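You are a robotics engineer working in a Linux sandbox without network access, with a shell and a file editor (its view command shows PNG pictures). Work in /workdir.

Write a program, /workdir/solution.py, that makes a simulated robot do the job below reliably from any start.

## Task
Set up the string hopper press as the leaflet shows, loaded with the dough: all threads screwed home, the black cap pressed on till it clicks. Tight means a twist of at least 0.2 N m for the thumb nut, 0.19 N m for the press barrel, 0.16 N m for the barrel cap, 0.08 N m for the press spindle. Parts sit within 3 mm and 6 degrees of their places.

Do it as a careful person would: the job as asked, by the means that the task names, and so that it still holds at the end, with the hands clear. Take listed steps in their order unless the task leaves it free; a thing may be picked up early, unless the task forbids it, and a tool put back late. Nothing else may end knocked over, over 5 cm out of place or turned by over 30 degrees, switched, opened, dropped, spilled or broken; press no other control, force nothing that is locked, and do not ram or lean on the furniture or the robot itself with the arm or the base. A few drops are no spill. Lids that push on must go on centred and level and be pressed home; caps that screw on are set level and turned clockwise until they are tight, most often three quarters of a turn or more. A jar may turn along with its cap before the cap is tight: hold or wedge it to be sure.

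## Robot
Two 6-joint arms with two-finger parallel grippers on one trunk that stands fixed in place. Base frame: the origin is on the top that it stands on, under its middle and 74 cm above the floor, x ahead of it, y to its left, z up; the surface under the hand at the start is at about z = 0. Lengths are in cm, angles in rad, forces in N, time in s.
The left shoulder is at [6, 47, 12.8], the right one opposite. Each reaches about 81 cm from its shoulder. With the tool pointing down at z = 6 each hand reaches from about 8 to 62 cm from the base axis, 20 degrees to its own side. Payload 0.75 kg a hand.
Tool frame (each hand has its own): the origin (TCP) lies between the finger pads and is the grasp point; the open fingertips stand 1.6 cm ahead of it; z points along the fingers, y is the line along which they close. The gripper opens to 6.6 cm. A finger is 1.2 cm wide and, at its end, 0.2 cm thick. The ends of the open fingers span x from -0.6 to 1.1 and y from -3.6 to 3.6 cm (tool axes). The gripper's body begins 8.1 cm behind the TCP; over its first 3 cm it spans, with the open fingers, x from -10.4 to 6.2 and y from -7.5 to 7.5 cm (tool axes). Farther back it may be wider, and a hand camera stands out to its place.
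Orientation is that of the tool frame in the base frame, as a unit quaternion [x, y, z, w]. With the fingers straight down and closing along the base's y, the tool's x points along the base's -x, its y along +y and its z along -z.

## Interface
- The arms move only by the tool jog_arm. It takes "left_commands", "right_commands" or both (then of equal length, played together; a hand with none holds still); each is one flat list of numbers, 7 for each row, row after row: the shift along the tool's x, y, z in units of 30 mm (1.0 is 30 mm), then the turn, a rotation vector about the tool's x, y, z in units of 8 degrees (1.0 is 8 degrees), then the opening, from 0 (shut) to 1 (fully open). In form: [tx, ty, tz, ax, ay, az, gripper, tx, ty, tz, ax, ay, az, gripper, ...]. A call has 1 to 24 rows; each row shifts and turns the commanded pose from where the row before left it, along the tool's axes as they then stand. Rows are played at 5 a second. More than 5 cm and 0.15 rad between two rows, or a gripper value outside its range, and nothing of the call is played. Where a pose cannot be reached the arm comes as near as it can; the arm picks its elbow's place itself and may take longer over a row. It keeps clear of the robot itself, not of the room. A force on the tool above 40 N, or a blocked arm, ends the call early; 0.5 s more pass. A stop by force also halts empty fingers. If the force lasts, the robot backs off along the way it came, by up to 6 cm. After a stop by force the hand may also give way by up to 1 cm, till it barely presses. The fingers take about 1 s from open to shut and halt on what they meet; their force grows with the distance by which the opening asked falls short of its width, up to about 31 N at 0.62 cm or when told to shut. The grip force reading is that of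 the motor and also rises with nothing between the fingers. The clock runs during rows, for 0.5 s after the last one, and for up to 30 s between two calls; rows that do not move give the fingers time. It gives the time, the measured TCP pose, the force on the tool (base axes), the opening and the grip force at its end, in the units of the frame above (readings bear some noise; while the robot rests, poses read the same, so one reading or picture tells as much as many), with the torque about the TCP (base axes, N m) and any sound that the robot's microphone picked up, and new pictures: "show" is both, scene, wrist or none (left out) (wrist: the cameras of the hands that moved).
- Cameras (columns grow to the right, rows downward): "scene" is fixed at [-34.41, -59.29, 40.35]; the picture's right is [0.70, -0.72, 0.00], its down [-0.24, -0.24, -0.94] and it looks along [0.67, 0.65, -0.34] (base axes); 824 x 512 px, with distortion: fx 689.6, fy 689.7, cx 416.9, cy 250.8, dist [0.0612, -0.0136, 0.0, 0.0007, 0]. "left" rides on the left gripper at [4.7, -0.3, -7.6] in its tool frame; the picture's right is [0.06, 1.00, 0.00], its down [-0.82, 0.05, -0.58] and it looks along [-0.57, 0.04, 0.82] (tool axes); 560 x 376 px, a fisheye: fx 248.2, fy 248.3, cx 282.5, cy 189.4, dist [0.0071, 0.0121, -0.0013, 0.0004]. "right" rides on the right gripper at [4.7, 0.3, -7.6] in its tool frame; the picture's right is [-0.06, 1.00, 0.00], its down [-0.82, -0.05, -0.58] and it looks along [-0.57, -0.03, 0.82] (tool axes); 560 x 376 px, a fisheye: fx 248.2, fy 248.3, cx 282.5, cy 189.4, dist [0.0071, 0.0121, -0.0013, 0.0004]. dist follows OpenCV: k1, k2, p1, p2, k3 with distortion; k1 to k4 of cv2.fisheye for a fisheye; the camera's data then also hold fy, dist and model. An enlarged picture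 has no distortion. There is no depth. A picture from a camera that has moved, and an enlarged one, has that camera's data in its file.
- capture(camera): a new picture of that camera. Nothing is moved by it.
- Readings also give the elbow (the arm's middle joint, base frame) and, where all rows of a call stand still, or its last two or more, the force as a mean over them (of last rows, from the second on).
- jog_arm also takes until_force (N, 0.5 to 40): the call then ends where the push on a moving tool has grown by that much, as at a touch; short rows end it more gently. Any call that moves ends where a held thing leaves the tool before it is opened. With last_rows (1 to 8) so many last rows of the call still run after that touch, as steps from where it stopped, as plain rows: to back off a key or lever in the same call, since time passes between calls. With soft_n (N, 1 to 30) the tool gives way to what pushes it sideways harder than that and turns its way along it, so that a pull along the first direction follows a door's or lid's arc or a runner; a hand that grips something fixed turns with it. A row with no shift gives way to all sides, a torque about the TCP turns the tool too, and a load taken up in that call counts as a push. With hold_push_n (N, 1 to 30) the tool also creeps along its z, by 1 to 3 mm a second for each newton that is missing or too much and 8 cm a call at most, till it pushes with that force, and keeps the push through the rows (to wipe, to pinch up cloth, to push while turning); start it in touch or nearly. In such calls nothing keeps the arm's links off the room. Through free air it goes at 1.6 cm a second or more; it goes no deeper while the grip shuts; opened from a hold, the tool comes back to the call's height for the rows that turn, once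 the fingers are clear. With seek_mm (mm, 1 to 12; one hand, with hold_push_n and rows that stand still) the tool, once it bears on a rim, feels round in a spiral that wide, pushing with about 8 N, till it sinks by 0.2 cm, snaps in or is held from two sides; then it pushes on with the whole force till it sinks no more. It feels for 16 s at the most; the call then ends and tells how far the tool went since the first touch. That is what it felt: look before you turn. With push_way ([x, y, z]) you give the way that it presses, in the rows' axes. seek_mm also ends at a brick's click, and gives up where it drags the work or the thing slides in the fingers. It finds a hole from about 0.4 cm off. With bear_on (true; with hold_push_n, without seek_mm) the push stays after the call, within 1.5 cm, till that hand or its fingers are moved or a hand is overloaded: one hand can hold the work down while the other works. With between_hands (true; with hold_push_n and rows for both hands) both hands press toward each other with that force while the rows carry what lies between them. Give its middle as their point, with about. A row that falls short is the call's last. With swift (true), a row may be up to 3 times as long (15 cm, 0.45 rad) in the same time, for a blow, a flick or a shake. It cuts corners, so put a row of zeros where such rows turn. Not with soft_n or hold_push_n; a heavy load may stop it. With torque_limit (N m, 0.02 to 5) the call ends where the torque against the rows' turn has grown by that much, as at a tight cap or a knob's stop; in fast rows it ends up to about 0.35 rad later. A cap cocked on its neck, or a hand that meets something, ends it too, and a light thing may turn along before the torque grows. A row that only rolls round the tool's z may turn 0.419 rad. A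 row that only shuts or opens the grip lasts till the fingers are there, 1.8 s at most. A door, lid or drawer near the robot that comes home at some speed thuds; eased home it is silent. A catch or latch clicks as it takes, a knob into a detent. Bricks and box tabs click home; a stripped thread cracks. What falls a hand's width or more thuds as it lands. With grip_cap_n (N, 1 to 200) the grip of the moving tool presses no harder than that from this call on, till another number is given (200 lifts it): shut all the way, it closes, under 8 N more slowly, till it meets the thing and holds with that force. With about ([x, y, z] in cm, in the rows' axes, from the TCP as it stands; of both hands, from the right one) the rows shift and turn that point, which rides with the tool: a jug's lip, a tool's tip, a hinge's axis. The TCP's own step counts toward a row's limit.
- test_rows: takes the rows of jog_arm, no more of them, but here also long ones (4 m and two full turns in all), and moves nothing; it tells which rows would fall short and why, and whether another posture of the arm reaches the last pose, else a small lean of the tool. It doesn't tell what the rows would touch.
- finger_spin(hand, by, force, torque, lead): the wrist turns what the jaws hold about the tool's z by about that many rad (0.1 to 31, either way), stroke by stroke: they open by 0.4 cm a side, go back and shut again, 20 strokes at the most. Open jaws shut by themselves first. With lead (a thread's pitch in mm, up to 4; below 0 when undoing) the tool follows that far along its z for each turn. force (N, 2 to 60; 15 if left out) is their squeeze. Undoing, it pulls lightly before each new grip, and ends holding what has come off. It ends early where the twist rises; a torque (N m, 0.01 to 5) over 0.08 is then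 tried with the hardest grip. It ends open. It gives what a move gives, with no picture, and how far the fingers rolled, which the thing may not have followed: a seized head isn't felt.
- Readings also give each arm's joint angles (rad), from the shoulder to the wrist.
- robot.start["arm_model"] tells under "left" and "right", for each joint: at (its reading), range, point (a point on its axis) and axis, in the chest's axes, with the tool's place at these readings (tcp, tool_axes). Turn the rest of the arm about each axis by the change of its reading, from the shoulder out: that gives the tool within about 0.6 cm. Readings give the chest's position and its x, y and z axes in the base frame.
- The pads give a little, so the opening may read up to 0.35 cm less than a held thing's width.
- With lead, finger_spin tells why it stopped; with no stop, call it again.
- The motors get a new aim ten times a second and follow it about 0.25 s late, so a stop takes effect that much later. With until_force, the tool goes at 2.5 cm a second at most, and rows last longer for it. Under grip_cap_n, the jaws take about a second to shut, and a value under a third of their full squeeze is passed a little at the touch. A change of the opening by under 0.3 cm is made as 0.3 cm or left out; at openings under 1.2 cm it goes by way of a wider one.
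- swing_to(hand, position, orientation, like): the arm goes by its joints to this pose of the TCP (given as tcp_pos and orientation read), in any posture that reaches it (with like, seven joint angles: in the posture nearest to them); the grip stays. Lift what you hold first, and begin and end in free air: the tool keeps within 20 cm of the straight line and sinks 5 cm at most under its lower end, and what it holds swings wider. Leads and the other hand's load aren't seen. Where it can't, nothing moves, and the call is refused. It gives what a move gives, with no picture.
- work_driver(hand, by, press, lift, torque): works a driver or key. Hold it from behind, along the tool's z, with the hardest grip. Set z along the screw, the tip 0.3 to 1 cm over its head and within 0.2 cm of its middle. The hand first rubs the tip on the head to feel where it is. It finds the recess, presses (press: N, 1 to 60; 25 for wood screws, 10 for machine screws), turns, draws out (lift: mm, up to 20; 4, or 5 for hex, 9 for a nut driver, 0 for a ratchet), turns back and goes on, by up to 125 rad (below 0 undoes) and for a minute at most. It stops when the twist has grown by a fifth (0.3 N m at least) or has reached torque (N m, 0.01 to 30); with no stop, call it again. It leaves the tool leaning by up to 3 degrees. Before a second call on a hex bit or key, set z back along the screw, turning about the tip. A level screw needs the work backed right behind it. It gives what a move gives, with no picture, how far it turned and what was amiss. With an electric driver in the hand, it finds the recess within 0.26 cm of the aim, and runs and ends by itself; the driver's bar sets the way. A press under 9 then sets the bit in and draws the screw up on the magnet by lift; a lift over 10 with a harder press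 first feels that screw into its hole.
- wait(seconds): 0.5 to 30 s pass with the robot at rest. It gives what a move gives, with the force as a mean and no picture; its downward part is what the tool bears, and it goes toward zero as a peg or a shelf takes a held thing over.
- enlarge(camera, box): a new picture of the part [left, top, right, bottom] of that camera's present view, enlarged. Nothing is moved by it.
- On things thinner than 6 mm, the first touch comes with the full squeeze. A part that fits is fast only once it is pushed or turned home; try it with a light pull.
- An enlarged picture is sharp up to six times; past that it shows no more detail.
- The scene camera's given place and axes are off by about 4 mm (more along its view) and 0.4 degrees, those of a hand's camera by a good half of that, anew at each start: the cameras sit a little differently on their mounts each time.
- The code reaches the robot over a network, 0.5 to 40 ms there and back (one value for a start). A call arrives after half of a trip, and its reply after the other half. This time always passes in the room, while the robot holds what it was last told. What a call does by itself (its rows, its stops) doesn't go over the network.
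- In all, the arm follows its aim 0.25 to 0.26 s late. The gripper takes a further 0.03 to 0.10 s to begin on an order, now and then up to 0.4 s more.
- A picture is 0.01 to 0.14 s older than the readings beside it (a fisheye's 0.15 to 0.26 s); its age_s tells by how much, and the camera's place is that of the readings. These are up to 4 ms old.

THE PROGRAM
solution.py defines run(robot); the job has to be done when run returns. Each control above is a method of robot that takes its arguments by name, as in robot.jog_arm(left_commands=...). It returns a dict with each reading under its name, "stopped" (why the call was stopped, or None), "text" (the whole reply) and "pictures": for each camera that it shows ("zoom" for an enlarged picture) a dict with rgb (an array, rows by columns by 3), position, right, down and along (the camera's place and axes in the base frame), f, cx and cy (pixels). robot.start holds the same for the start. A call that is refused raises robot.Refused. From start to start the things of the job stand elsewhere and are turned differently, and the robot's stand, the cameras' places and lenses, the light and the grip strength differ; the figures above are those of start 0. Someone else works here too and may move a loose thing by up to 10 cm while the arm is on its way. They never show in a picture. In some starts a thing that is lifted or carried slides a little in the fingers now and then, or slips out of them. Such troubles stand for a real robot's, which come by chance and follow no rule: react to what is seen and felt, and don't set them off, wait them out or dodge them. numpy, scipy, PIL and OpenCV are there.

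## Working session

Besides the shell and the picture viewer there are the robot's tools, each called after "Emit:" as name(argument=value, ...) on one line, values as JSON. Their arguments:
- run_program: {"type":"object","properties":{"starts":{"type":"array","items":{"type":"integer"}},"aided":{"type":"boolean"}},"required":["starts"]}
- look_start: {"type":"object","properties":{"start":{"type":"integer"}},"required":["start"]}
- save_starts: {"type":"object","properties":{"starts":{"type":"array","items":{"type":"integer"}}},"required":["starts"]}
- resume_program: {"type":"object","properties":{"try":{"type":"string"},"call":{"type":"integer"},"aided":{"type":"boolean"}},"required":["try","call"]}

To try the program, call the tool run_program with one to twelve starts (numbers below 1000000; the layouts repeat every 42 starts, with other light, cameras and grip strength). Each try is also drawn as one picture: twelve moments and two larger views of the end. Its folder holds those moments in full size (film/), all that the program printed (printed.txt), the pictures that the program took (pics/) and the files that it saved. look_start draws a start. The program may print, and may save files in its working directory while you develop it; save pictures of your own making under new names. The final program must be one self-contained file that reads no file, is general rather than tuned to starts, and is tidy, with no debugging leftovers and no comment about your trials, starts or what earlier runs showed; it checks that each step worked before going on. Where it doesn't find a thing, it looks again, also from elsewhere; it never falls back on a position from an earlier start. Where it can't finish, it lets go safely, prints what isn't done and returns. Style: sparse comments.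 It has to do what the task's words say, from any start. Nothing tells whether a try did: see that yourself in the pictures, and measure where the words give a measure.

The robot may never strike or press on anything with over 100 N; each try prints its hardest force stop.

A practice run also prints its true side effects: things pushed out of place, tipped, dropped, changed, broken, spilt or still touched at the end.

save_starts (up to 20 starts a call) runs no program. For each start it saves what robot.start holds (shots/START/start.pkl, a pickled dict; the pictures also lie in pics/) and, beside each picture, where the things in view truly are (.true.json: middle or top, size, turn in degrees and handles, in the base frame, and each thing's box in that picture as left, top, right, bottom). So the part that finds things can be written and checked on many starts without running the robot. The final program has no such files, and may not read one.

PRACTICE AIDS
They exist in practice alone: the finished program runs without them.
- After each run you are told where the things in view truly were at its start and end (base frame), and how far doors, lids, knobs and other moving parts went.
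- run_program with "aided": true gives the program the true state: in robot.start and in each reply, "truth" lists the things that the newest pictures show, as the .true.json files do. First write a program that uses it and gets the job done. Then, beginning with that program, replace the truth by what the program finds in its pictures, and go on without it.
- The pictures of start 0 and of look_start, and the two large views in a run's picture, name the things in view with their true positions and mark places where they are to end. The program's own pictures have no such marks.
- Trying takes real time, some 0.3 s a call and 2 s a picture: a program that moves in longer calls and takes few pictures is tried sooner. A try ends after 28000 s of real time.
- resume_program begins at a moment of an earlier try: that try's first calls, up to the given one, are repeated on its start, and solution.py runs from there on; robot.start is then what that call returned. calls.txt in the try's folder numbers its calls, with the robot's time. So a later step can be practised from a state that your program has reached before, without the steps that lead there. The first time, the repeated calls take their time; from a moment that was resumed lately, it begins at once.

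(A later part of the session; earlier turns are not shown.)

```bash
cd /workdir && cat src/a_geometry.py src/b_solids.py src/c_parts.py
```

```text
"""Assembles the string hopper press with two arms, guided by the hand cameras."""
import copy
import os
import re
from collections import deque, namedtuple
from functools import lru_cache

os.environ.setdefault("OPENBLAS_NUM_THREADS", "1")

import cv2
import numpy as np
from scipy.spatial.transform import Rotation

cv2.setNumThreads(1)
X, Y, Z = np.eye(3)
DEG = np.pi / 180
norm = np.linalg.norm


def unit(v):
    v = np.asarray(v, float)
    return v / (norm(v, axis=-1, keepdims=True) + 1e-12)


def cross(a, b):
    a, b = np.asarray(a), np.asarray(b)
    return a[..., [1, 2, 0]] * b[..., [2, 0, 1]] - a[..., [2, 0, 1]] * b[..., [1, 2, 0]]


def turn(vector):
    return cv2.Rodrigues(np.array(vector, float))[0]


def turn_vector(R):
    return Rotation.from_matrix(R[:3, :3]).as_rotvec()


def frame(R=None, p=None):
    M = np.eye(4)
    if R is not None:
        M[:3, :3] = R
    if p is not None:
        M[:3, 3] = p
    return M


def shift(x=0.0, y=0.0, z=0.0):
    return frame(p=(x, y, z))


def spin(angle, axis=Z):
    return frame(turn(axis * angle))


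def inverse(M):
    return frame(M[:3, :3].T, -M[:3, :3].T @ M[:3, 3])


def carry(M, points):
    return np.asarray(points, float) @ M[:3, :3].T + M[:3, 3]


def moved(M, by):
    return frame(M[:3, :3], M[:3, 3] + by)


def turned(M, vector, about):
    pivot = frame(p=carry(M, about))
    return pivot @ frame(turn(vector)) @ inverse(pivot) @ M


def orthonormal(R):
    u, _, v = np.linalg.svd(R)
    return u @ v


def angle_between(a, b):
    return float(np.arctan2(norm(cross(a, b)), np.dot(a, b)))


def swing(a, b):
    """The shortest rotation that takes direction a to direction b."""
    axis = cross(a, b)
    if norm(axis) < 1e-9:
        axis = cross(a, X if abs(a[0]) < 0.9 else Y)
    return turn(unit(axis) * angle_between(a, b))


def heading(angle):
    return np.array([np.cos(angle), np.sin(angle), 0.0])


def wrap(angle, period=2 * np.pi):
    return (angle + period / 2) % period - period / 2


def difference(A, B):
    """Shift and turn, in the outer axes, that lead from frame B to frame A."""
    return np.r_[A[:3, 3] - B[:3, 3], turn_vector(A[:3, :3] @ B[:3, :3].T)]


def stepped(M, step):
    return frame(turn(step[3:]) @ M[:3, :3], M[:3, 3] + step[:3])


# ---------------------------------------------------------------- solids

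class Lathe:
    """A solid of revolution about z; its outline runs anticlockwise in (r, z)."""

    def __init__(self, outline, faint=()):
        self.v = np.array(outline, float)
        self.d = np.roll(self.v, -1, 0) - self.v
        self.length = norm(self.d, axis=1)
        self.n = self.d[:, ::-1] * [1, -1] / self.length[:, None]
        before = np.roll(self.n, 1, 0)
        self.bend = np.arctan2(before[:, 0] * self.n[:, 1] - before[:, 1] * self.n[:, 0],
                               (before * self.n).sum(1))
        self.sharp = abs(self.bend) > 0.42
        self.sharp[list(faint)] = False
        self.face = self.v[:, 0] + self.d[:, 0] / 2 > 1e-6
        self.low = np.array([-self.v[:, 0].max()] * 2 + [self.v[:, 1].min()])
        self.high = np.array([self.v[:, 0].max()] * 2 + [self.v[:, 1].max()])

    def edges(self, eye, step):
        """Creases and outlines seen from the eye: points, tangents, outward normals, tags."""
        r, z = self.v.T
        count = np.where(r > 0, np.maximum(8, 2 * np.pi * r / step), 0).astype(int)
        i = np.repeat(np.arange(len(r)), count)
        a = (np.arange(len(i)) - (np.cumsum(count) - count)[i] + 0.37 * i) / count[i] * 2 * np.pi
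        c, s = np.cos(a), np.sin(a)
        sight = np.c_[eye[0] * c + eye[1] * s - r[i], eye[2] - z[i]]
        f0, f1 = (sight * self.n[i - 1]).sum(1) > 0, (sight * self.n[i]).sum(1) > 0
        keep = (self.sharp[i] & f0 & f1) | ((self.bend[i] > 0) & (f0 != f1))
        i, c, s = i[keep], c[keep], s[keep]
        n = unit(self.n[i - 1] + self.n[i])
        rims = (np.c_[r[i] * c, r[i] * s, z[i]], np.c_[-s, c, 0 * c],
                np.c_[n[:, 0] * c, n[:, 0] * s, n[:, 1]], i + 0.0)
        cosine = ((self.n * self.v).sum(1) - self.n[:, 1] * eye[2]) / (self.n[:, 0] * np.hypot(*eye[:2]) + 1e-9)
        count = np.where(self.face & (abs(cosine) < 1) & (self.n[:, 0] > 0), self.length / step + 0.5, 0).astype(int)
        i = np.repeat(np.arange(len(r)), count)
        u = np.tile((np.arange(len(i)) - (np.cumsum(count) - count)[i] + 0.5) / count[i], 2)
        a = np.arctan2(eye[1], eye[0]) + np.r_[np.arccos(cosine[i]), -np.arccos(cosine[i])]
        i, c, s = np.tile(i, 2), np.cos(a), np.sin(a)
        p, d, n = self.v[i] + u[:, None] * self.d[i], self.d[i] / self.length[i, None], self.n[i]
        sides = [np.c_[w[:, 0] * c, w[:, 0] * s, w[:, 1]] for w in (p, d, n)] + [i + u]
        return [np.concatenate(pair) for pair in zip(rims, sides)]

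    def first_hit(self, eye, rays):
        v, d, (nr, nz) = self.v[self.face], self.d[self.face], self.n[self.face].T
        c = nr * v[:, 0] + nz * (v[:, 1] - eye[2])
        flat, mixed, own = (rays[:, :2] ** 2).sum(1)[:, None], (rays[:, :2] @ eye[:2])[:, None], eye[:2] @ eye[:2]
        up = rays[:, 2:]
        A, B, C = nr ** 2 * flat - (nz * up) ** 2 + 1e-12, nr ** 2 * mixed + nz * up * c, nr ** 2 * own - c ** 2
        root = np.sqrt(np.maximum(B * B - A * C, 0))
        best = np.inf
        for t in ((-B - root) / A, (-B + root) / A):
            r = np.sqrt(np.maximum(own + t * (2 * mixed + t * flat), 0)) - v[:, 0]
            z = eye[2] + t * up - v[:, 1]
            along = (r * d[:, 0] + z * d[:, 1]) / (d ** 2).sum(1)
            good = (t > 0) & (along >= 0) & (along <= 1) & (abs(r * nr + z * nz) < 1e-4)
            best = np.minimum(best, np.where(good, t, np.inf).min(1))
        return best

    def distance(self, points):
        q = np.c_[np.hypot(points[:, 0], points[:, 1]), points[:, 2]][:, None] - self.v
        u = np.clip((q * self.d).sum(2) / self.length ** 2, 0, 1)
        gap = norm(q - u[..., None] * self.d, axis=2)[:, self.face].min(1)
        z = q[..., 1]
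        crossed = ((z > 0) != (z > self.d[:, 1])) & (q[..., 0] < z * self.d[:, 0] / (self.d[:, 1] + 1e-12))
        return np.where(crossed.sum(1) % 2, -gap, gap)


def slab(eye, rays, low, high):
    a, b = (low - eye) / (rays + 1e-12), (high - eye) / (rays + 1e-12)
    near, far = np.minimum(a, b).max(1), np.maximum(a, b).min(1)
    return np.where((near < far) & (far > 0), near, np.inf)


class Block:
    def __init__(self, low, high, drawn=True):
        self.low, self.high, self.drawn = np.array(low, float), np.array(high, float), drawn

    def edges(self, eye, step):
        found = [[np.zeros((0, 3))] * 3 + [np.zeros(0)]]
        ends = self.low, self.high
        for k in range(3 * self.drawn):
            i, j = (k + 1) % 3, (k + 2) % 3
            count = max(1, int((self.high[k] - self.low[k]) / step))
            for a, b in ((0, 0), (0, 1), (1, 0), (1, 1)):
                if (eye[i] - ends[a][i]) * (a - 0.5) > 0 or (eye[j] - ends[b][j]) * (b - 0.5) > 0:
                    p, t, n = np.zeros((3, count, 3))
                    p[:, k] = self.low[k] + (np.arange(count) + 0.5) / count * (self.high[k] - self.low[k])
                    p[:, i], p[:, j], t[:, k], n[:, i], n[:, j] = ends[a][i], ends[b][j], 1, a - 0.5, b - 0.5
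                    found.append([p, t, n, np.zeros(count)])
        return [np.concatenate(column) for column in zip(*found)]

    def first_hit(self, eye, rays):
        return slab(eye, rays, self.low, self.high)

    def distance(self, points):
        out = np.maximum(self.low - points, points - self.high)
        return norm(np.maximum(out, 0), axis=1) + np.minimum(out.max(1), 0)


class Wire:
    """A line drawn on a face that looks toward `out`."""

    def __init__(self, corners, out=Z):
        self.corners, self.out = np.array(corners, float), unit(out)
        self.low, self.high = self.corners.min(0), self.corners.max(0)

    def edges(self, eye, step):
        d = np.diff(self.corners, axis=0)
        ends = np.r_[0, np.cumsum(norm(d, axis=1))]
        count = max(6, int(ends[-1] / step))
        tag = np.interp((np.arange(count) + 0.5) / count * ends[-1], ends, np.arange(len(ends)))
        i = tag.astype(int)
        return [self.corners[i] + d[i] * (tag - i)[:, None], unit(d[i]), np.tile(self.out, (count, 1)), tag]

    def first_hit(self, eye, rays):
        return np.full(len(rays), np.inf)

    def distance(self, points):
        return np.full(len(points), np.inf)


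class Squashed:
    """A solid made thinner by a factor along one direction."""

    def __init__(self, solid, way, factor):
        self.solid, self.low, self.high = solid, solid.low, solid.high
        self.squash, self.stretch = (np.eye(3) + (k - 1) * np.outer(way, way) for k in (factor, 1 / factor))

    def edges(self, eye, step):
        p, t, n, tag = self.solid.edges(eye @ self.stretch, step)
        return p @ self.squash, unit(t @ self.squash), unit(n @ self.stretch), tag

    def first_hit(self, eye, rays):
        return self.solid.first_hit(eye @ self.stretch, rays @ self.stretch)


CORNERS = np.indices((2, 2, 2)).reshape(3, -1).T
COLOURS = [None, "brass", "steel", "white", "red", "black"]


class Shape:
    """Several solids, each in a frame of its own."""

    def __init__(self, *pieces, colour=None):
        self.pieces = [(p, np.eye(4), colour) if not isinstance(p, tuple) else (*p, colour)[:3] for p in pieces]
        corners = np.array([carry(M, np.where(CORNERS, solid.high, solid.low)) for solid, M, _ in self.pieces])
        self.boxes = np.stack([corners.min(1), corners.max(1)], 1)
        self.low, self.high = corners.min((0, 1)), corners.max((0, 1))
        self.corners = np.where(CORNERS, self.high, self.low)
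        self.middle, self.radius = (self.low + self.high) / 2, norm(self.high - self.low) / 2

    def placed(self, M):
        return Shape(*[(solid, M @ own, colour) for solid, own, colour in self.pieces])

    def __add__(self, other):
        return Shape(*self.pieces, *other.pieces)

    def first_hit(self, eye, rays):
        best = np.full(len(rays), np.inf)
        for solid, M, _ in self.pieces:
            o, d = (eye - M[:3, 3]) @ M[:3, :3], rays @ M[:3, :3]
            near = np.flatnonzero(slab(o, d, solid.low - 0.01, solid.high + 0.01) < best)
            if len(near):
                best[near] = np.minimum(best[near], solid.first_hit(o, d[near]))
        return best

    def edges(self, eye, step):
        found = []
        for k, (solid, M, colour) in enumerate(self.pieces):
            p, t, n, tag = solid.edges((eye - M[:3, 3]) @ M[:3, :3], step)
            found.append([carry(M, p), t @ M[:3, :3].T, n @ M[:3, :3].T, tag + 100 * k,
                          np.full(len(p), COLOURS.index(colour))])
        p, t, n, tag, colour = [np.concatenate(column) for column in zip(*found)]
        behind = self.first_hit(eye, p + 0.02 * n - eye)
        t *= np.where((cross(p - eye, t) * n).sum(1) > 0, 1, -1)[:, None]
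        seen = behind > 1
        return p[seen], t[seen], np.where(np.isinf(behind), colour, 0)[seen], tag[seen]

    def distance(self, points, within=3.0):
        best = np.full(len(points), within, float)
        low, high = points - best[:, None], points + best[:, None]
        close = ((self.boxes[:, 0] < high.max(0)) & (self.boxes[:, 1] > low.min(0))).all(1)
        for k in np.flatnonzero(close):
            (solid, M, _), box = self.pieces[k], self.boxes[k]
            near = np.flatnonzero((low[:, 2] < box[1, 2]) & (high[:, 0] > box[0, 0]) & (low[:, 0] < box[1, 0])
                                  & (high[:, 1] > box[0, 1]) & (low[:, 1] < box[1, 1]))
            if len(near):
                best[near] = np.minimum(best[near], solid.distance((points[near] - M[:3, 3]) @ M[:3, :3]))
        return best


# ---------------------------------------------------------------- the kit (cm)

PLATE, POST_TOP, STUD_TOP, POST_SPAN = 2.2, 7.0, 9.0, 7.2
AXIS = shift(0, 2.9, 0)
POSTS = [AXIS @ shift(side * POST_SPAN) for side in (-1, 1)]
NESTS = {name: shift(x, -5.7, PLATE) for name, x in (("star disc", -6.6), ("ribbon disc", 0), ("noodle disc", 6.6))}


def ring(r):
    return Lathe([(r, 0), (r + 0.335, 0), (r + 0.335, 0.275), (r + 0.29, 0.275), (r, 0.03)], faint=range(5))


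POST = Lathe([(0, PLATE), (1.29, PLATE), (1.29, 2.5), (0.79, 2.78), (0.79, POST_TOP), (0.36, POST_TOP),
              (0.36, 8.9), (0.3, STUD_TOP), (0, STUD_TOP)], faint=(2, 5, 6))
FITTINGS = ([(ring(2.115), M) for M in NESTS.values()] + [(ring(3.718), AXIS @ shift(z=PLATE))]
            + [(POST, M) for M in POSTS])
BASE = Shape(*FITTINGS, colour="brass")
PLATE_SOLID = Shape(Block((-10.5, -9.4, 0), (10.5, 9.4, PLATE)))


def circle(r, at=(0, 0), count=24):
    a = np.arange(count) * 2 * np.pi / count
    return np.c_[np.cos(a), np.sin(a)] * r + at


def figure(corners, z):
    return Wire(np.c_[corners, np.full(len(corners), z)][np.r_[:len(corners), 0]])


def square(half):
    return half * np.array([(1, 1), (-1, 1), (-1, -1), (1, -1)])


CUP = Lathe([(0, 0), (1.92, 0), (2.0, 0.08), (2.0, 1.08), (1.79, 1.08), (1.79, 0.28), (0, 0.28)], faint=[1])
STAR = circle(1, count=12) * np.tile([[1.17], [0.504]], (6, 1))
SLOT = square(1) * (1.105, 0.135) + (0, 0.4)
SHAPES = {
    "star disc": Shape(CUP, figure(STAR, 0.3), colour="brass"),
    "ribbon disc": Shape(CUP, figure(SLOT, 0.3), figure(-SLOT, 0.3), colour="brass"),
    "noodle disc": Shape(CUP, *[figure(circle(0.36, at), 0.3) for at in circle(0.88, count=3)], colour="brass"),
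    "steel disc": Shape(CUP),
    "saucer": Shape(Lathe([(0, 0), (3.31, 0), (4.37, 1.13), (4.6, 2.0), (4.49, 2.0), (4.27, 1.17), (3.25, 0.1), (0, 0.1)],
                          faint=(2, 5))),
    "bridge": Shape(Block((-8.8, -2.79, 0), (8.8, 2.79, 0.48)),
                    Lathe([(1.74, 0.48), (2.51, 0.48), (2.51, 1.41), (2.2, 1.41), (2.08, 1.29), (2.08, 0.91), (1.74, 0.91)],
                          faint=(0, 4, 5)),
                    *[figure(circle(0.47, (x, 0)), 0.48) for x in (-POST_SPAN, POST_SPAN)], colour="brass"),
    "nut": Shape(Lathe([(0.55, 0), (0.79, 0), (0.79, 0.6), (1.4, 0.6), (1.4, 1.8), (0.416, 1.8), (0.416, 0.13)]),
                 colour="brass"),
    "dough": Shape(Lathe([(0, 0), (1.35, 0), (1.62, 0.15), (1.7, 0.5), (1.7, 4.3), (1.62, 4.65), (1.35, 4.8), (0, 4.8)],
                         faint=range(8)), colour="white"),
    "barrel": Shape(Lathe([(2.59, 0), (2.85, 0), (2.85, 1.41), (2.4, 1.41), (2.4, 8.54), (2.2, 8.54), (2.09, 8.4),
                           (2.09, 1.0), (2.59, 1.0)]), colour="brass"),
    "piston": Shape(Lathe([(0, 0), (1.83, 0), (2.01, 0.19), (2.01, 1.23), (0.7, 1.23), (0.7, 2.83), (0, 2.83)],
                          faint=(1, 2)), colour="brass"),
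    "cap": Shape(Lathe([(2.5, 0), (2.85, 0), (2.85, 1.72), (1.3, 1.72), (1.3, 3.32), (0.93, 3.32), (0.735, 3.12),
                        (0.735, 1.1), (2.5, 1.1)]), colour="brass"),
    "spindle": Shape(Lathe([(0, 0), (0.47, 0), (0.675, 0.2), (0.675, 4.37), (1.38, 4.37), (1.38, 5.77), (0, 5.77)]),
                     Block((-0.48, -0.48, 5.77), (0.48, 0.48, 7.33)),
                     Lathe([(0, 7.33), (0.295, 7.33), (0.295, 8.13), (0.17, 8.28), (0, 8.28)]), colour="brass"),
    "wheel": Shape(Lathe(circle(0.48, (3.62, 0.5), 16)), Lathe([(0, 0), (1.305, 0), (1.305, 1.56), (0, 1.56)]),
                   Block((-3.2, -0.29, 0.26), (3.2, 0.29, 0.68)), Block((-0.29, -3.2, 0.26), (0.29, 3.2, 0.68)),
                   figure(square(0.543), 1.56), colour="red"),
    "black cap": Shape(Lathe([(0.36, 0), (1.0, 0), (1.0, 1.31), (0.7, 1.62), (0, 1.62), (0, 1.1), (0.36, 1.1)]),
                       colour="black"),
}
FOLDS = {"star disc": 6, "ribbon disc": 2, "noodle disc": 3, "bridge": 2, "spindle": 4, "wheel": 4}
```

```bash
cd /workdir && cat src/d_view.py
```

```text
# ---------------------------------------------------------------- pictures

class View:
    """One picture; `pose` is the camera's frame in the base frame."""

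    def __init__(self, picture):
        self.rgb = picture["rgb"]
        self.pose = frame(orthonormal(np.array([picture[k] for k in ("right", "down", "along")]).T),
                          picture["position"])
        self.f = np.array([picture["f"], picture.get("fy", picture["f"])])
        self.centre = np.array([picture["cx"], picture["cy"]])
        self.fisheye = np.array(picture["dist"][:4]) if picture.get("model") == "fisheye" else None
        self.size = np.array(self.rgb.shape[1::-1])
        self.free = np.ones(self.rgb.shape[:2], np.uint8)

    @lru_cache(32)
    def reduced(self, factor):
        small = copy.copy(self)
        small.size, small.f, small.centre = self.size // factor, self.f / factor, (self.centre + 0.5) / factor - 0.5
        small.rgb, small.free = (cv2.resize(m[:small.size[1] * factor, :small.size[0] * factor], small.size,
                                            interpolation=cv2.INTER_AREA) for m in (self.rgb, self.free))
        return small

    def bulge(self, angle):
        return 1 + np.polyval(np.r_[self.fisheye[::-1], 0], angle ** 2)

    def pixels(self, points):
        """Points in the camera's axes to pixels."""
        if self.fisheye is None:
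            return points[..., :2] / np.maximum(points[..., 2:], 1e-3) * self.f + self.centre
        r = norm(points[..., :2], axis=-1, keepdims=True) + 1e-9
        angle = np.arctan2(r, points[..., 2:])
        return points[..., :2] / r * angle * self.bulge(angle) * self.f + self.centre

    def rays(self, pixels):
        flat = (np.asarray(pixels, float) - self.centre) / self.f
        if self.fisheye is None:
            return unit(np.concatenate([flat, np.ones_like(flat[..., :1])], -1))
        angle = r = norm(flat, axis=-1, keepdims=True) + 1e-9
        for _ in range(6):
            angle = r / self.bulge(angle)
        return np.concatenate([flat / r * np.sin(angle), np.cos(angle)], -1)

    def project(self, points):
        return self.pixels(carry(inverse(self.pose), points))

    def ground(self, pixels, z):
        rays, eye = self.rays_out(pixels), self.pose[:3, 3]
        return eye + rays * ((z - eye[2]) / np.minimum(rays[..., 2], -1e-3))[..., None]

    def shows(self, pixels, border=3):
        inside = ((pixels > border) & (pixels < self.size - 1 - border)).all(-1)
        u = np.clip(pixels, 0, self.size - 1).astype(int)
        return inside & (self.free[u[..., 1], u[..., 0]] > 0)

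    def rays_out(self, pixels):
        return self.rays(pixels) @ self.pose[:3, :3].T

    @lru_cache(6)
    def light(self, blur):
        """The logarithms of red, green and blue."""
        return cv2.split(cv2.GaussianBlur(np.log(self.rgb.astype(np.float32) + 14), (0, 0), blur))

    def sample(self, picture, points):
        """A picture's values at a grid of points, and where they are seen."""
        pixels = self.project(points).astype(np.float32)
        return cv2.remap(picture, pixels, None, cv2.INTER_LINEAR), self.shows(pixels)

    @lru_cache(16)
    def tensor(self, blur):
        """Colour structure tensor (xx, xy, yy) in units of the picture's usual grain."""
        r, g, b = self.light(blur)
        light = cv2.merge([(r + g + b) / 3, (r - b) * 0.8, (r + b) * 0.6 - g * 1.2])
        gx, gy = (cv2.Sobel(light, cv2.CV_32F, *d, scale=blur / 8) for d in ((1, 0), (0, 1)))
        J = cv2.merge([cv2.transform(m, np.ones((1, 3))) for m in (gx * gx, gx * gy, gy * gy)])
        usual = np.median((J[::4, ::4, 0] + J[::4, ::4, 2])[self.rgb[::4, ::4].max(2) > 40], overwrite_input=True)
        return J / np.float32(np.clip(np.nan_to_num(usual) * 9, 0.012 ** 2, 0.03 ** 2))

    @lru_cache(16)
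    def tint(self, colour, blur):
        r, g, b = self.light(blur)
        return {"brass": g - b + 1.5 * np.maximum(g - 5.2, 0), "steel": b - r, "red": r - g, "white": b, "black": -r}[colour]

    @lru_cache(4)
    def responses(self, blur, spread):
        """Edge strength across each of eight directions, thickened by `spread` pixels."""
        J, maps = self.tensor(blur), []
        for a in np.arange(8) * np.pi / 8:
            c, s = np.cos(2 * a), np.sin(2 * a)
            lead = np.maximum(cv2.transform(J, np.array([[1.25 * c - 0.25, 2.5 * s, -1.25 * c - 0.25]])), 0)
            m = cv2.dilate(lead / (lead + 1), np.ones((spread, spread), np.uint8))
            m = cv2.GaussianBlur(m, (0, 0), spread / 3)
            maps.append(np.where(self.free > 0, m - 0.6 * cv2.blur(m, (8 * spread, 8 * spread)), 0))
        return np.array(maps, np.float32)


def outline(view, shape, pose, spacing, others=None):
    """Visible edges of a shape: points, pixels, outward normals, and the colour inside its contour."""
    local = inverse(pose) @ view.pose
    eye = local[:3, 3]
    p, t, colour, tag = shape.edges(eye, spacing * norm(eye - shape.middle) / view.f[0])
    back = inverse(local)
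    pixels = view.pixels(carry(back, p))
    along = view.pixels(carry(back, p + 0.01 * t)) - pixels
    points = carry(pose, p)
    keep = view.shows(pixels)
    if others is not None and keep.any():
        behind = others.first_hit(view.pose[:3, 3], points - view.pose[:3, 3])
        keep &= behind > 0.995
        colour = np.where(np.isinf(behind), colour, 0)
    return points[keep], pixels[keep], unit(along[keep, ::-1] * [-1, 1]), colour[keep], tag[keep]


def peaks(view, pixels, normals, colour, reach, blur):
    """Edge peaks along each normal: their offsets in pixels and their strengths from 0 to 1."""
    steps = np.arange(-reach, reach + 0.1, 0.5 * blur)
    at = (pixels[:, None] + steps[:, None] * normals[:, None]).astype(np.float32)
    J = cv2.remap(view.tensor(blur), at, None, cv2.INTER_LINEAR)
    nx, ny = normals[:, :1], normals[:, 1:]
    across = J[..., 0] * nx * nx + 2 * J[..., 1] * nx * ny + J[..., 2] * ny * ny
    lead = np.maximum(across - 5 * (J[..., 0] + J[..., 2] - across), 0)[:, 1:-1]
    e = np.sqrt(np.maximum(across, 0))
    a, b, c = e[:, :-2], e[:, 1:-1], e[:, 2:]
    top = (b > a) & (b >= c) & view.shows(at[:, 1:-1], 1)
    offsets = steps[1:-1] + 0.25 * blur * np.where(top, (a - c) / np.minimum(a - 2 * b + c, -1e-9), 0)
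    strength = np.where(top, lead / (lead + 1), 0)
    for k in set(colour) - {0}:
        tint = cv2.remap(view.tint(COLOURS[k], blur), at[colour == k], None, cv2.INTER_LINEAR)
        strength[colour == k] *= np.clip(0.3 + 12 * (tint[:, :-2] - tint[:, 2:]), 0.05, 1)
    best = np.argsort(-strength * np.exp(-0.5 * (offsets / reach) ** 2), 1)[:, :5]
    return np.take_along_axis(offsets, best, 1), np.take_along_axis(strength, best, 1)


def sensitivity(view, points, normals, about):
    """How far each edge point moves along its normal for a shift and a turn about a point."""
    local = carry(inverse(view.pose), points)
    here = view.pixels(local)
    push = np.stack([((view.pixels(local + 1e-3 * axis) - here) * normals).sum(1) for axis in (X, Y, Z)], 1)
    push = push @ view.pose[:3, :3].T * 1e3
    return np.c_[push, cross(points - about, push)]


class Fit:
    def __init__(self, pose, score=0.0, count=0, information=None, stray=0.0):
        self.pose, self.score, self.count, self.stray = pose, score, count, stray
        self.information = np.zeros((6, 6)) if information is None else information

    def merit(self):
        return (self.score - 0.1 - 0.004 * min(self.stray, 20)) * np.sqrt(self.count)


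def belief(pose, place, angle, axes=None):
    """Information matrix for a frame known to within `place` cm and `angle` rad along its own axes."""
    R = pose[:3, :3] if axes is None else axes
    information = np.zeros((6, 6))
    information[:3, :3] = R @ np.diag(np.ones(3) / np.square(place)) @ R.T
    information[3:, 3:] = R @ np.diag(np.ones(3) / np.square(angle)) @ R.T
    return information


def refine(views, shape, pose, prior, slack=6.0, others=None, anchor=None, spacing=5.0, finest=0.9):
    """Pulls a shape's edges onto those of the pictures, from `slack` pixels off."""
    anchor = pose if anchor is None else anchor
    sigma, result = max(slack, finest), Fit(pose)
    for last in range(2):
        while True:
            blur = 2.0 if sigma > 4.5 else 1.0
            found = []
            for view in views:
                points, pixels, normals, colour, _ = outline(view, shape, pose, spacing, others)
                if len(points):
                    found.append((sensitivity(view, points, normals, pose[:3, 3]),
                                  *peaks(view, pixels, normals, colour, 2.5 * sigma + 2, blur)))
            if sum(len(f[0]) for f in found) < 12:
                return Fit(pose)
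            J, offsets, strength = [np.concatenate(column) for column in zip(*found)]
            step, off = np.zeros(6), difference(pose, anchor)
            trust = min(0.25, 60 / len(J)) / sigma ** 2
            for _ in range(6):
                miss = offsets - (J @ step)[:, None]
                like = strength * np.exp(-0.5 * (miss / sigma) ** 2)
                share = like / (like.sum(1, keepdims=True) + 0.25)
                information = (J.T * share.sum(1)) @ J * trust
                step += np.linalg.solve(information + prior, J.T @ (share * miss).sum(1) * trust - prior @ (off + step))
            pose = stepped(pose, step)
            result = Fit(pose, float(like.max(1).mean()), len(J), information, (off + step) @ prior @ (off + step))
            if sigma <= finest:
                break
            sigma = max(finest, sigma * 0.6)
    return result


def search(view, shape, poses, reach, others=None, stride=3, keep=3, spacing=7.0):
    """Slides each guess over the picture by up to `reach` pixels and returns the best ones."""
    maps = view.responses(1.0 if stride < 4 else 2.0, stride + 1 - stride % 2 + 2)
    pad = int(reach) + stride
    padded = np.pad(maps, ((0, 0), (pad, pad), (pad, pad)))
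    width, area = padded.shape[2], padded[0].size
    steps = np.arange(-(int(reach) // stride), int(reach) // stride + 1) * stride
    du, dv = (g.ravel() for g in np.meshgrid(steps, steps))
    found = []
    for pose in poses:
        _, pixels, normals, colour, _ = outline(view, shape, pose, spacing, others)
        count = len(pixels)
        if count < 12:
            continue
        if count > 240:
            some = np.linspace(0, count - 1, 240).astype(int)
            pixels, normals = pixels[some], normals[some]
        way = np.round(np.arctan2(normals[:, 1], normals[:, 0]) / (np.pi / 8)).astype(int) % 8
        u, v = np.round(pixels + pad).astype(int).T
        score = padded.take((way * area + v * width + u)[:, None] + (dv * width + du)).mean(0)
        score -= 0.04 * (du ** 2 + dv ** 2) / max(reach, 1) ** 2
        k, middle = score.argmax(), pixels.mean(0)
        slide = view.pose @ frame(swing(view.rays(middle), view.rays(middle + [du[k], dv[k]]))) @ inverse(view.pose)
        found.append((Fit(slide @ pose, float(score[k]), count), pose))
    return sorted(found, key=lambda f: -f[0].score * f[0].count ** 0.3)[:keep]


def match(views, shape, guesses, place, angle, others=None, axes=None, keep=3):
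    """The best fit of a shape that lies about `place` cm and `angle` rad from one of the guesses."""
    view, best = views[-1], Fit(guesses[0])
    if np.max(place) < 0.7:
        best = refine(views, shape, guesses[0], belief(guesses[0], place, angle, axes), 4.0, others)
    scale = view.f[0] / norm(carry(guesses[0], shape.middle) - view.pose[:3, 3])
    reach = min(2.5 * np.max(place) * scale + 3, 150)
    stride = 2 if reach < 20 else 3 if reach < 45 else 5
    for start, guess in search(view, shape, guesses, reach, others, stride, keep):
        fit = refine(views, shape, start.pose, belief(guess, place, angle, axes), stride + 2.5, others, guess)
        best = max(best, fit, key=Fit.merit)
    return best


def polish(views, shape, fit, guess, place, angle, others=None):
    """Jolts a middling fit, which may have caught on neighbouring edges, in search of a better one near it."""
    prior = belief(guess, place, angle)
    for _ in range(3):
        first, R = fit, swing(Z, unit(carry(fit.pose, shape.middle) - views[-1].pose[:3, 3]))
        jolts = [(0.6 * R[:, 2], 0 * Z), (0 * Z, 0.5 * fit.pose[:3, 2])]
        jolts += [jolt for side in R.T[:2] for jolt in ((0.2 * side, 0 * Z), (0 * Z, 0.2 * side))]
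        for by, vector in jolts:
            for sign in (1, -1) if fit.score < 0.62 else ():
                start = moved(turned(fit.pose, sign * vector, shape.middle), sign * by)
                other = refine(views, shape, start, prior, 4.0, others, guess)
                fit = other if other.merit() > 1.02 * fit.merit() else fit
        if fit is first:
            break
    return fit
```

```bash
cd /workdir && cat src/e_arm.py
```

```text
# ---------------------------------------------------------------- arms

class Trouble(Exception):
    """A step went wrong and may be tried again."""


UPPER_ARM, FOREARM, HAND, CROOK, WIDEST = 30.585, 29.97, 19.97, 0.1958, 6.6
LOWEST = np.array([-3.0, -1.75, 0.36, -2.2, 0.2, -3.0])
HIGHEST = np.array([3.0, 1.17, 3.0, 2.2, 2.16, 3.0])
LEVERS = np.array([45.0, 45, 35, 20, 20, 8])


def about(angle, i, j):
    R = np.zeros(np.shape(angle) + (3, 3))
    R[..., i, i] = R[..., j, j] = np.cos(angle)
    R[..., j, i], R[..., i, j], R[..., 3 - i - j, 3 - i - j] = np.sin(angle), -np.sin(angle), 1
    return R


def about_y(angle):
    return about(angle, 2, 0)


def about_z(angle):
    return about(angle, 0, 1)


class Arm:
    """One arm. Joints are as the motors read them; poses are where the tool truly is."""

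    def __init__(self, robot, hand, arms):
        self.robot, self.hand, self.arms = robot, hand, arms
        self.side = 1 if hand == "left" else -1
        self.signs = np.array([-self.side, 1, 1, -self.side, 1, -self.side])
        self.shoulder = np.add(robot.start["arm_model"][hand]["point"][1], robot.start["chest position"])
        self.faults = np.zeros(FAULTS.shape)
        self.read(robot.start)
        self.lens = View(robot.start["pictures"][hand])
        self.bracket = inverse(self.bare(self.q)[0]) @ self.lens.pose
        self.aim, self.drift, self.synced = self.q.copy(), np.zeros(6), False
        self.opening = min(self.gap / WIDEST, 1.0)
        self.load, self.clicked, self.slipped = None, False, False

    @property
    def mount(self):
        return frame(turn(self.faults[13:]), self.faults[10:13]) @ self.bracket

    def read(self, reply):
        key = self.hand + "_"
        if key + "joint angles" not in reply:
            return
        q = np.delete(reply[key + "joint angles"], 2) * self.signs
        J = self.jacobian(q)[:3]
        miss = reply[key + "tcp_pos"] - self.bare(q)[0][:3, 3]
        self.q = q + J.T @ np.linalg.solve(J @ J.T + 1500 * np.eye(3), miss)
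        self.gap, self.squeeze = reply[key + "finger_gap"], reply[key + "finger_force"]
        self.force = np.array(reply.get(key + "mean force", reply[key + "ft_force"]))
        self.twist = -np.dot(reply[key + "torque"], self.bare(q)[0][:3, 2])

    def bare(self, q):
        """Tool frames, elbows and wrists for ideal joints."""
        q = np.asarray(q, float)
        swivel = about_z(q[..., 0])
        elbow = self.shoulder + UPPER_ARM * (swivel @ about_y(q[..., 1] + CROOK))[..., 2]
        R = swivel @ about_y(q[..., 1] + q[..., 2])
        wrist = elbow + FOREARM * R[..., 2]
        R = R @ about_z(q[..., 3]) @ about_y(q[..., 4]) @ about_z(q[..., 5])
        M = np.zeros(q.shape[:-1] + (4, 4))
        M[..., :3, :3], M[..., :3, 3], M[..., 3, 3] = R, wrist + HAND * R[..., 2], 1
        return M, elbow, wrist

    def true_joints(self, q, faults=None):
        return q + fault_terms(np.asarray(q, float)) @ (self.faults if faults is None else faults)

    def tool(self, q=None):
        return self.bare(self.true_joints(self.q if q is None else q))[0]

    def jacobian(self, q):
        M = self.bare(q + 1e-5 * np.eye(7, 6, -1))[0]
        w = (M[1:, :3, :3] @ M[0, :3, :3].T)[:, [2, 0, 1], [1, 2, 0]]
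        return np.c_[M[1:, :3, 3] - M[0, :3, 3], w].T * 1e5

    def solve(self, M):
        """Joints for true tool poses, and whether they lie within the arm's range."""
        M = np.asarray(M)
        w = M[..., :3, 3] - HAND * M[..., :3, 2] - self.shoulder
        swivel = np.arctan2(w[..., 1], w[..., 0])
        bend = np.arccos(np.clip(((w ** 2).sum(-1) - UPPER_ARM ** 2 - FOREARM ** 2) / (2 * UPPER_ARM * FOREARM), -1, 1))
        upper = (np.arctan2(norm(w[..., :2], axis=-1), w[..., 2])
                 - np.arctan2(FOREARM * np.sin(bend), UPPER_ARM + FOREARM * np.cos(bend)))
        R = np.swapaxes(about_z(swivel) @ about_y(upper + bend), -1, -2) @ M[..., :3, :3]
        ideal = np.stack([swivel, upper - CROOK, bend + CROOK, np.arctan2(R[..., 1, 2], R[..., 0, 2]),
                          np.arccos(np.clip(R[..., 2, 2], -1, 1)), np.arctan2(R[..., 2, 1], -R[..., 2, 0])], -1)
        q = ideal
        for _ in range(3):
            q = q + ideal - self.true_joints(q)
        return q, ((q > LOWEST) & (q < HIGHEST)).all(-1) & (bend > 0.05)

    def call(self, name, **arguments):
        try:
            reply = getattr(self.robot, name)(**arguments)
        except self.robot.Refused as refusal:
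            raise Trouble(f"{name} was refused: {refusal}") from None
        for arm in self.arms:
            arm.read(reply)
        self.clicked |= any(line.startswith("heard") and ("snap" in line or "click" in line)
                            for line in reply["text"].split("\n"))
        self.slipped |= "left the tool" in (reply["stopped"] or "")
        return reply

    def lose_aim(self):
        self.aim, self.drift, self.synced = self.q.copy(), np.zeros(6), False

    def sync(self):
        """In free air: names the present pose as the commanded one, so that it is known again."""
        if not self.synced:
            aim = self.q + self.play(self.q).mean(0)
            M = self.bare(aim)[0]
            try:
                self.call("swing_to", hand=self.hand, position=M[:3, 3].tolist(),
                          orientation=Rotation.from_matrix(M[:3, :3]).as_quat().tolist(),
                          like=np.insert(aim * self.signs, 2, 0).tolist())
            except Trouble:
                return
            self.aim, self.drift, self.synced = aim, np.zeros(6), True

    def row(self, step):
        return [*(step[:3, 3] / 3), *(turn_vector(step) / (8 * DEG)), self.opening]

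    def permits(self, path, stray):
        """Asks whether the robot would let the arm pass these joints, and stray by some cm from the last."""
        lead_in = np.linspace(self.aim, path[0], 6, endpoint=False)
        poses = list(self.bare(np.r_[lead_in, path])[0])
        poses += [moved(poses[-1], stray * way) for way in (X, Y, -X, -Y)]
        rows = [self.row(inverse(a) @ b) for a, b in zip(poses, poses[1:])]
        text = self.call("test_rows", **{self.hand + "_commands": np.ravel(rows).tolist()})["text"]
        short = re.search(r"fall short: rows? ([\d, ]+)", text)
        return not short or int(re.findall(r"\d+", short[1])[-1]) < len(lead_in)

    def play(self, q):
        """By how much the aim has to lead each joint before it slides down and before it slides up."""
        reach = UPPER_ARM * np.sin(q[1] + CROOK) + FOREARM * np.sin(q[1] + q[2])
        return 1e-3 * np.array([[-3, -8 - 0.72 * reach, -14, -3.5, -5, -4], [3, 0, 0, 3.5, 5, 4]])

    def send(self, aims, **options):
        """Plays joint aims as rows, one each fifth of a second."""
        reply = None
        while len(aims):
            rows, here, last = [], self.bare(self.aim)[0], self.aim
            while len(aims) and len(rows) < 24:
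                for share in 0.7 ** np.arange(12):
                    aim = last + share * (aims[0] - last)
                    step = inverse(here) @ self.bare(aim)[0]
                    if norm(step[:3, 3]) < 4.8 and norm(turn_vector(step)) < 0.147:
                        break
                aims = aims[1:] if share == 1 else aims
                rows.append(self.row(step))
                here, last = here @ step, aim
            reply = self.call("jog_arm", **{self.hand + "_commands": np.ravel(rows).tolist()}, **options)
            self.aim = last
            if reply["stopped"] or "as far as the arm can" in reply["text"]:
                self.lose_aim()
                raise Trouble(f"the {self.hand} arm was stopped: {reply['stopped'] or 'out of reach'}")
        return reply

    def follow(self, path, speed=3.0, **options):
        """Moves through joint waypoints at up to `speed` cm a row, leading each joint by its friction."""
        points = [self.q]
        for q in path:
            points += list(np.linspace(points[-1], q, 2 + int(abs(q - points[-1]).max() / 0.03))[1:])
        points = np.array(points)
        M = self.bare(points)[0]
        turns = Rotation.from_matrix(np.swapaxes(M[1:, :3, :3], 1, 2) @ M[:-1, :3, :3]).magnitude()
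        cost = np.r_[0, np.cumsum(np.maximum(norm(np.diff(M[:, :3, 3], axis=0), axis=1) / speed, turns / 0.135) + 1e-9)]
        count = int(cost[-1] + 1)
        pace = np.r_[0.3, 0.7, np.ones(count - 2), 0.7, 0.3] if count > 2 else np.ones(count)
        marks = np.cumsum(pace) / pace.sum() * cost[-1]
        aims, lead, before = [], self.aim - self.q, self.q
        for q in np.stack([np.interp(marks, cost, joint) for joint in points.T], 1):
            low, high = self.play(q) + self.drift
            lead = np.where(q - before > 3e-4, high, np.where(q - before < -3e-4, low, np.clip(lead, low, high)))
            aims.append(q + lead)
            before = q
        return self.send(aims + aims[-1:], **options)

    def line(self, goal, speed=1.5, **options):
        start = self.tool()
        step = difference(goal, start)
        shares = np.linspace(0, 1, 2 + int(norm(step[:3]) / 1.5 + norm(step[3:]) / 0.15))[1:]
        path, reached = self.solve([stepped(start, share * step) for share in shares])
        if not reached[-1] or abs(np.diff(np.r_[[self.q], path], axis=0)).max() > 1.0:
            raise Trouble("a straight move leaves the arm's range")
        return self.follow(path, speed, **options)

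    def roll(self, angle, rate=0.4, **options):
        """Turns the last joint alone; tells whether a rising twist ended the turn."""
        count = int(abs(angle) / rate) + 1
        rows = [[0, 0, 0, 0, 0, angle / count / (8 * DEG), self.opening]] * count
        for first in range(0, count, 24):
            reply = self.call("jog_arm", **{self.hand + "_commands": np.ravel(rows[first:first + 24]).tolist()}, **options)
            if reply["stopped"]:
                self.lose_aim()
                return True
        self.aim = self.aim + angle * np.eye(6)[5]
        return False

    def rest(self, rows=1):
        """Takes the strain off the joints, so that they stop creeping."""
        return self.send([self.q + self.play(self.q).mean(0) + self.drift] * rows)

    def settle(self, goal, point=(0, 0, 0), across=0.05, along=0.1, angle=0.01, tries=10, way=Z):
        """Nudges a few joints at a time until a point of the tool is at its goal."""
        stalls, edge = np.zeros(6), np.zeros(6)
        subsets = np.indices((2,) * 6).reshape(6, -1).T[1:]
        W = np.diag([1 / across] * 3 + [1 / angle] * 3)
        W[:3, :3] += np.outer(way, way) * (1 / along - 1 / across)
        for attempt in range(tries + 1):
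            here = self.tool()
            miss = W @ difference(goal @ frame(p=point), here @ frame(p=point))
            if norm(miss) < 1.25 or attempt == tries:
                return norm(miss) < 2.5
            J = self.jacobian(self.q)
            J[:3] += cross(J[3:].T, here[:3, :3] @ point).T
            A = (W @ J) * subsets[:, None, :]
            At = np.swapaxes(A, 1, 2)
            steps = np.linalg.solve(At @ A + 300 * np.eye(6), (At @ miss)[..., None])
            scatter = (A ** 2).sum((1, 2)) * 0.0007 ** 2
            want = steps[np.argmin((((A @ steps)[..., 0] - miss) ** 2).sum(1) + scatter), :, 0]
            low, high = self.play(self.q) + self.drift
            middle, width, ways, before = (low + high) / 2, (high - low) / 2, np.sign(want), self.q
            lead = np.where(ways == edge, self.aim - before + ways * stalls * 0.12 * width,
                            middle + ways * width * np.where(abs(want) > 0.006, 0.9, 0.65))
            lead = np.clip(np.where(ways == 0, middle, lead), middle - 4 * width, middle + 4 * width)
            self.send([before + want + lead] * 2)
            slid = (self.q - before) * ways > 0.001
            self.drift += np.where(slid, 0.2 * (self.aim - self.q - middle - ways * width), 0)
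            stalls, edge = np.where(slid | (ways != edge), 0, stalls) + (~slid), ways

    def grip(self, gap, force=None, rows=1):
        self.opening = float(np.clip(gap / WIDEST, 0, 1))
        return self.send([self.aim] * rows, **({} if force is None else {"grip_cap_n": force}))

    def picture(self, points=None, margin=8, smallest=70):
        """A fisheye picture, or an enlarged one of the box round some points."""
        if points is None:
            view = View(self.call("capture", camera=self.hand)["pictures"][self.hand])
        else:
            self.lens.pose = self.tool() @ self.mount
            pixels = np.clip(self.lens.project(points), 0, self.lens.size)
            half = np.clip(np.ptp(pixels, axis=0).max() / 2 + margin, smallest / 2, 150)
            middle = np.clip((pixels.min(0) + pixels.max(0)) / 2, half, self.lens.size - half)
            box = np.r_[middle - half, middle + half].round().astype(int).tolist()
            view = View(self.call("enlarge", camera=self.hand, box=box)["pictures"]["zoom"])
        return self.masked(view, self.q, self.gap)

    def masked(self, view, q, gap):
        """Gives a view its true pose and marks what the fingers and the rim of the lens hide."""
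        view.pose, view.q, view.gap, view.arm = self.tool(q) @ self.mount, q, gap, self
        hidden = np.zeros_like(view.free)
        for side in (-1, 1):
            for corners in FINGER_COVER:
                line = np.concatenate(np.linspace(corners, np.roll(corners, -1, 0), 8, axis=1))
                pixels = view.pixels(carry(inverse(self.mount), (line + (0, gap / 2, 0)) * (1, side, 1)))
                cv2.fillPoly(hidden, [np.clip(pixels, -2e4, 2e4).round().astype(np.int32)], 1)
        if view.fisheye is not None:
            rows, columns = np.indices(hidden.shape)
            hidden[np.hypot(columns - view.centre[0], rows - view.centre[1]) > 1.09 * view.f[0]] = 1
        view.free = 1 - cv2.dilate(hidden, np.ones((5, 5), np.uint8))
        return view

    def sight_fingers(self):
        """Finds the camera's true place on the hand from the outlines of the open fingers."""
        self.grip(WIDEST, rows=2)
        lines, views = finger_lines(self.gap), [self.picture()]
        for side in (-1, 1):
            corners = np.array([(1, 0, 1.6), (2, 1.0, -2.5), (-0.6, -0.7, -1)]) + (0, self.gap / 2, 0)
            views.append(self.picture(carry(self.tool(), corners * (1, side, 1)), 14))
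        for view in views:
            view.pose, view.free = self.mount, np.ones_like(view.free)
        wide = views[0]
        points, _, normals, _, _ = outline(wide, lines, np.eye(4), 5.0)
        shifts = np.mgrid[-0.9:0.91:0.06, -0.9:0.91:0.06, -1.4:1.41:0.2].reshape(3, -1).T
        pixels = wide.pixels(carry(inverse(self.mount), points) + shifts[:, None])
        light = cv2.GaussianBlur(np.log(wide.rgb[..., 0] + np.float32(14)), (0, 0), 1.0)
        inside, outside = (cv2.remap(light, (pixels + k * normals).astype(np.float32), None, cv2.INTER_LINEAR)
                           for k in (-2, 2))
        guess = frame(p=self.mount[:3, :3] @ shifts[np.clip(outside - inside, -0.2, 0.5).mean(1).argmax()])
        fit = refine(views[1:], lines, guess, belief(guess, 0.5, 0.003), 7.0, spacing=8.0)
        if fit.score > 0.5:
            self.bracket = inverse(fit.pose) @ self.mount
        return fit.score > 0.5


FINGER_COVER = [np.array(corners) for corners in (
    [(0.82, 0, 1.5), (0.82, 0.2, 1.5), (2.0, 2.7, -4.2), (2.7, 3.3, -5.2), (-0.2, 5.5, -9.5), (-3.4, 2, -9),
     (-2.9, 0.62, -5.4), (-0.18, 0, 1.5)],
    [(0.82, 0, 1.5), (2.7, 0.5, -4.6), (3.3, 0.7, -5.4), (3.3, 3.0, -5.4), (1.8, 4.5, -9), (0.8, 0.5, -9), (-2.9, 0.62, -5.4)])]


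def finger_lines(gap):
    edges = (([(0.82, 0.188, 1.5), (1.98, 2.638, -4.2)], (1, 1, 0.3)), ([(-0.18, 0, 1.5), (-2.55, 0.664, -5)], -Y),
             ([(0.82, 0, 1.5), (-0.18, 0, 1.5)], Z - Y))
    return Shape(*[Wire(np.add(ends, (0, gap / 2, 0)) * (1, side, 1), np.multiply(out, (1, side, 1)))
                   for ends, out in edges for side in (-1, 1)], colour="black")


# likely sizes of six joint offsets, the sag of four joints, and the camera's shift and turn on the hand
FAULTS = np.array([0.02, 0.02, 0.02, 0.05, 0.03, 0.05, 0.015, 0.012, 0.015, 0.008, 0.025, 0.02, 0.05, 0.004, 0.004, 0.002])


def fault_terms(q):
    """How each fault of the arm shows in each joint."""
    upper, fore = q[..., 1] + CROOK, q[..., 1] + q[..., 2]
    sf, cf, s3, c3, s4, c4 = (f(a) for a in (fore, q[..., 3], q[..., 4]) for f in (np.sin, np.cos))
    hand = cf * c3 * s4 + sf * c4
    terms = np.zeros(q.shape[:-1] + (6, len(FAULTS)))
    terms[..., :6] = np.eye(6)
    terms[..., 1, 6], terms[..., 2, 7] = np.sin(upper) + 0.7 * sf + 0.2 * hand - 1, sf + 0.3 * hand - 1
    terms[..., 3, 8], terms[..., 4, 9] = -sf * s3 * s4, sf * c3 * c4 + cf * s4
    return terms


class Sightings:
    """Views of the base, from which the faults of both arms are worked out."""

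    def __init__(self, arms):
        self.arms, self.seen, self.places = arms, [], []

    def add(self, view, fit, anew=False):
        if anew or not self.places:
            self.places.append(np.r_[fit.pose[:2, 3], np.arctan2(fit.pose[1, 0], fit.pose[0, 0])])
        spread = np.linalg.inv(fit.information + 1e-3 * np.eye(6)) + np.diag([0.06 ** 2] * 3 + [0.003 ** 2] * 3)
        self.seen.append((self.arms.index(view.arm), len(self.places) - 1, view.q, inverse(view.pose) @ fit.pose,
                          np.linalg.cholesky(np.linalg.inv(spread)).T))

    def solve(self):
        """Returns where the base stands."""
        size = len(FAULTS)
        x = np.concatenate([arm.faults for arm in self.arms] + self.places)
        prior = np.r_[1 / FAULTS, 1 / FAULTS, np.full(len(x) - 2 * size, 1e-3)] ** 2
        for _ in range(4):
            H, g = np.diag(prior), -prior * x * (np.arange(len(x)) < 2 * size)
            for k, epoch, q, relative, weight in self.seen:
                arm, own, place = self.arms[k], slice(k * size, (k + 1) * size), 2 * size + 3 * epoch
                joints = arm.true_joints(q, x[own])
                tool = arm.bare(joints)[0]
                seen = tool @ frame(turn(x[own][13:]), x[own][10:13]) @ arm.bracket @ relative
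                miss = weight @ difference(shift(*x[place:place + 2]) @ spin(x[place + 2]), seen)
                slope, J = np.zeros((6, len(x))), arm.jacobian(joints) @ fault_terms(q)
                J[:3, 10:13] = J[3:, 13:] = tool[:3, :3]
                J[:3] += cross(J[3:].T, seen[:3, 3] - tool[:3, 3]).T
                slope[:, own], slope[[0, 1, 5], place + np.arange(3)] = J, -1
                slope, trust = weight @ slope, 1 / (1 + miss @ miss / 30)
                H, g = H + trust * slope.T @ slope, g + trust * slope.T @ miss
            x = x + np.linalg.solve(H, g)
        for k, arm in enumerate(self.arms):
            arm.faults = x[k * size:(k + 1) * size]
        self.places = list(x[2 * size:].reshape(-1, 3))
        return shift(*x[-3:-1]) @ spin(x[-1])
```

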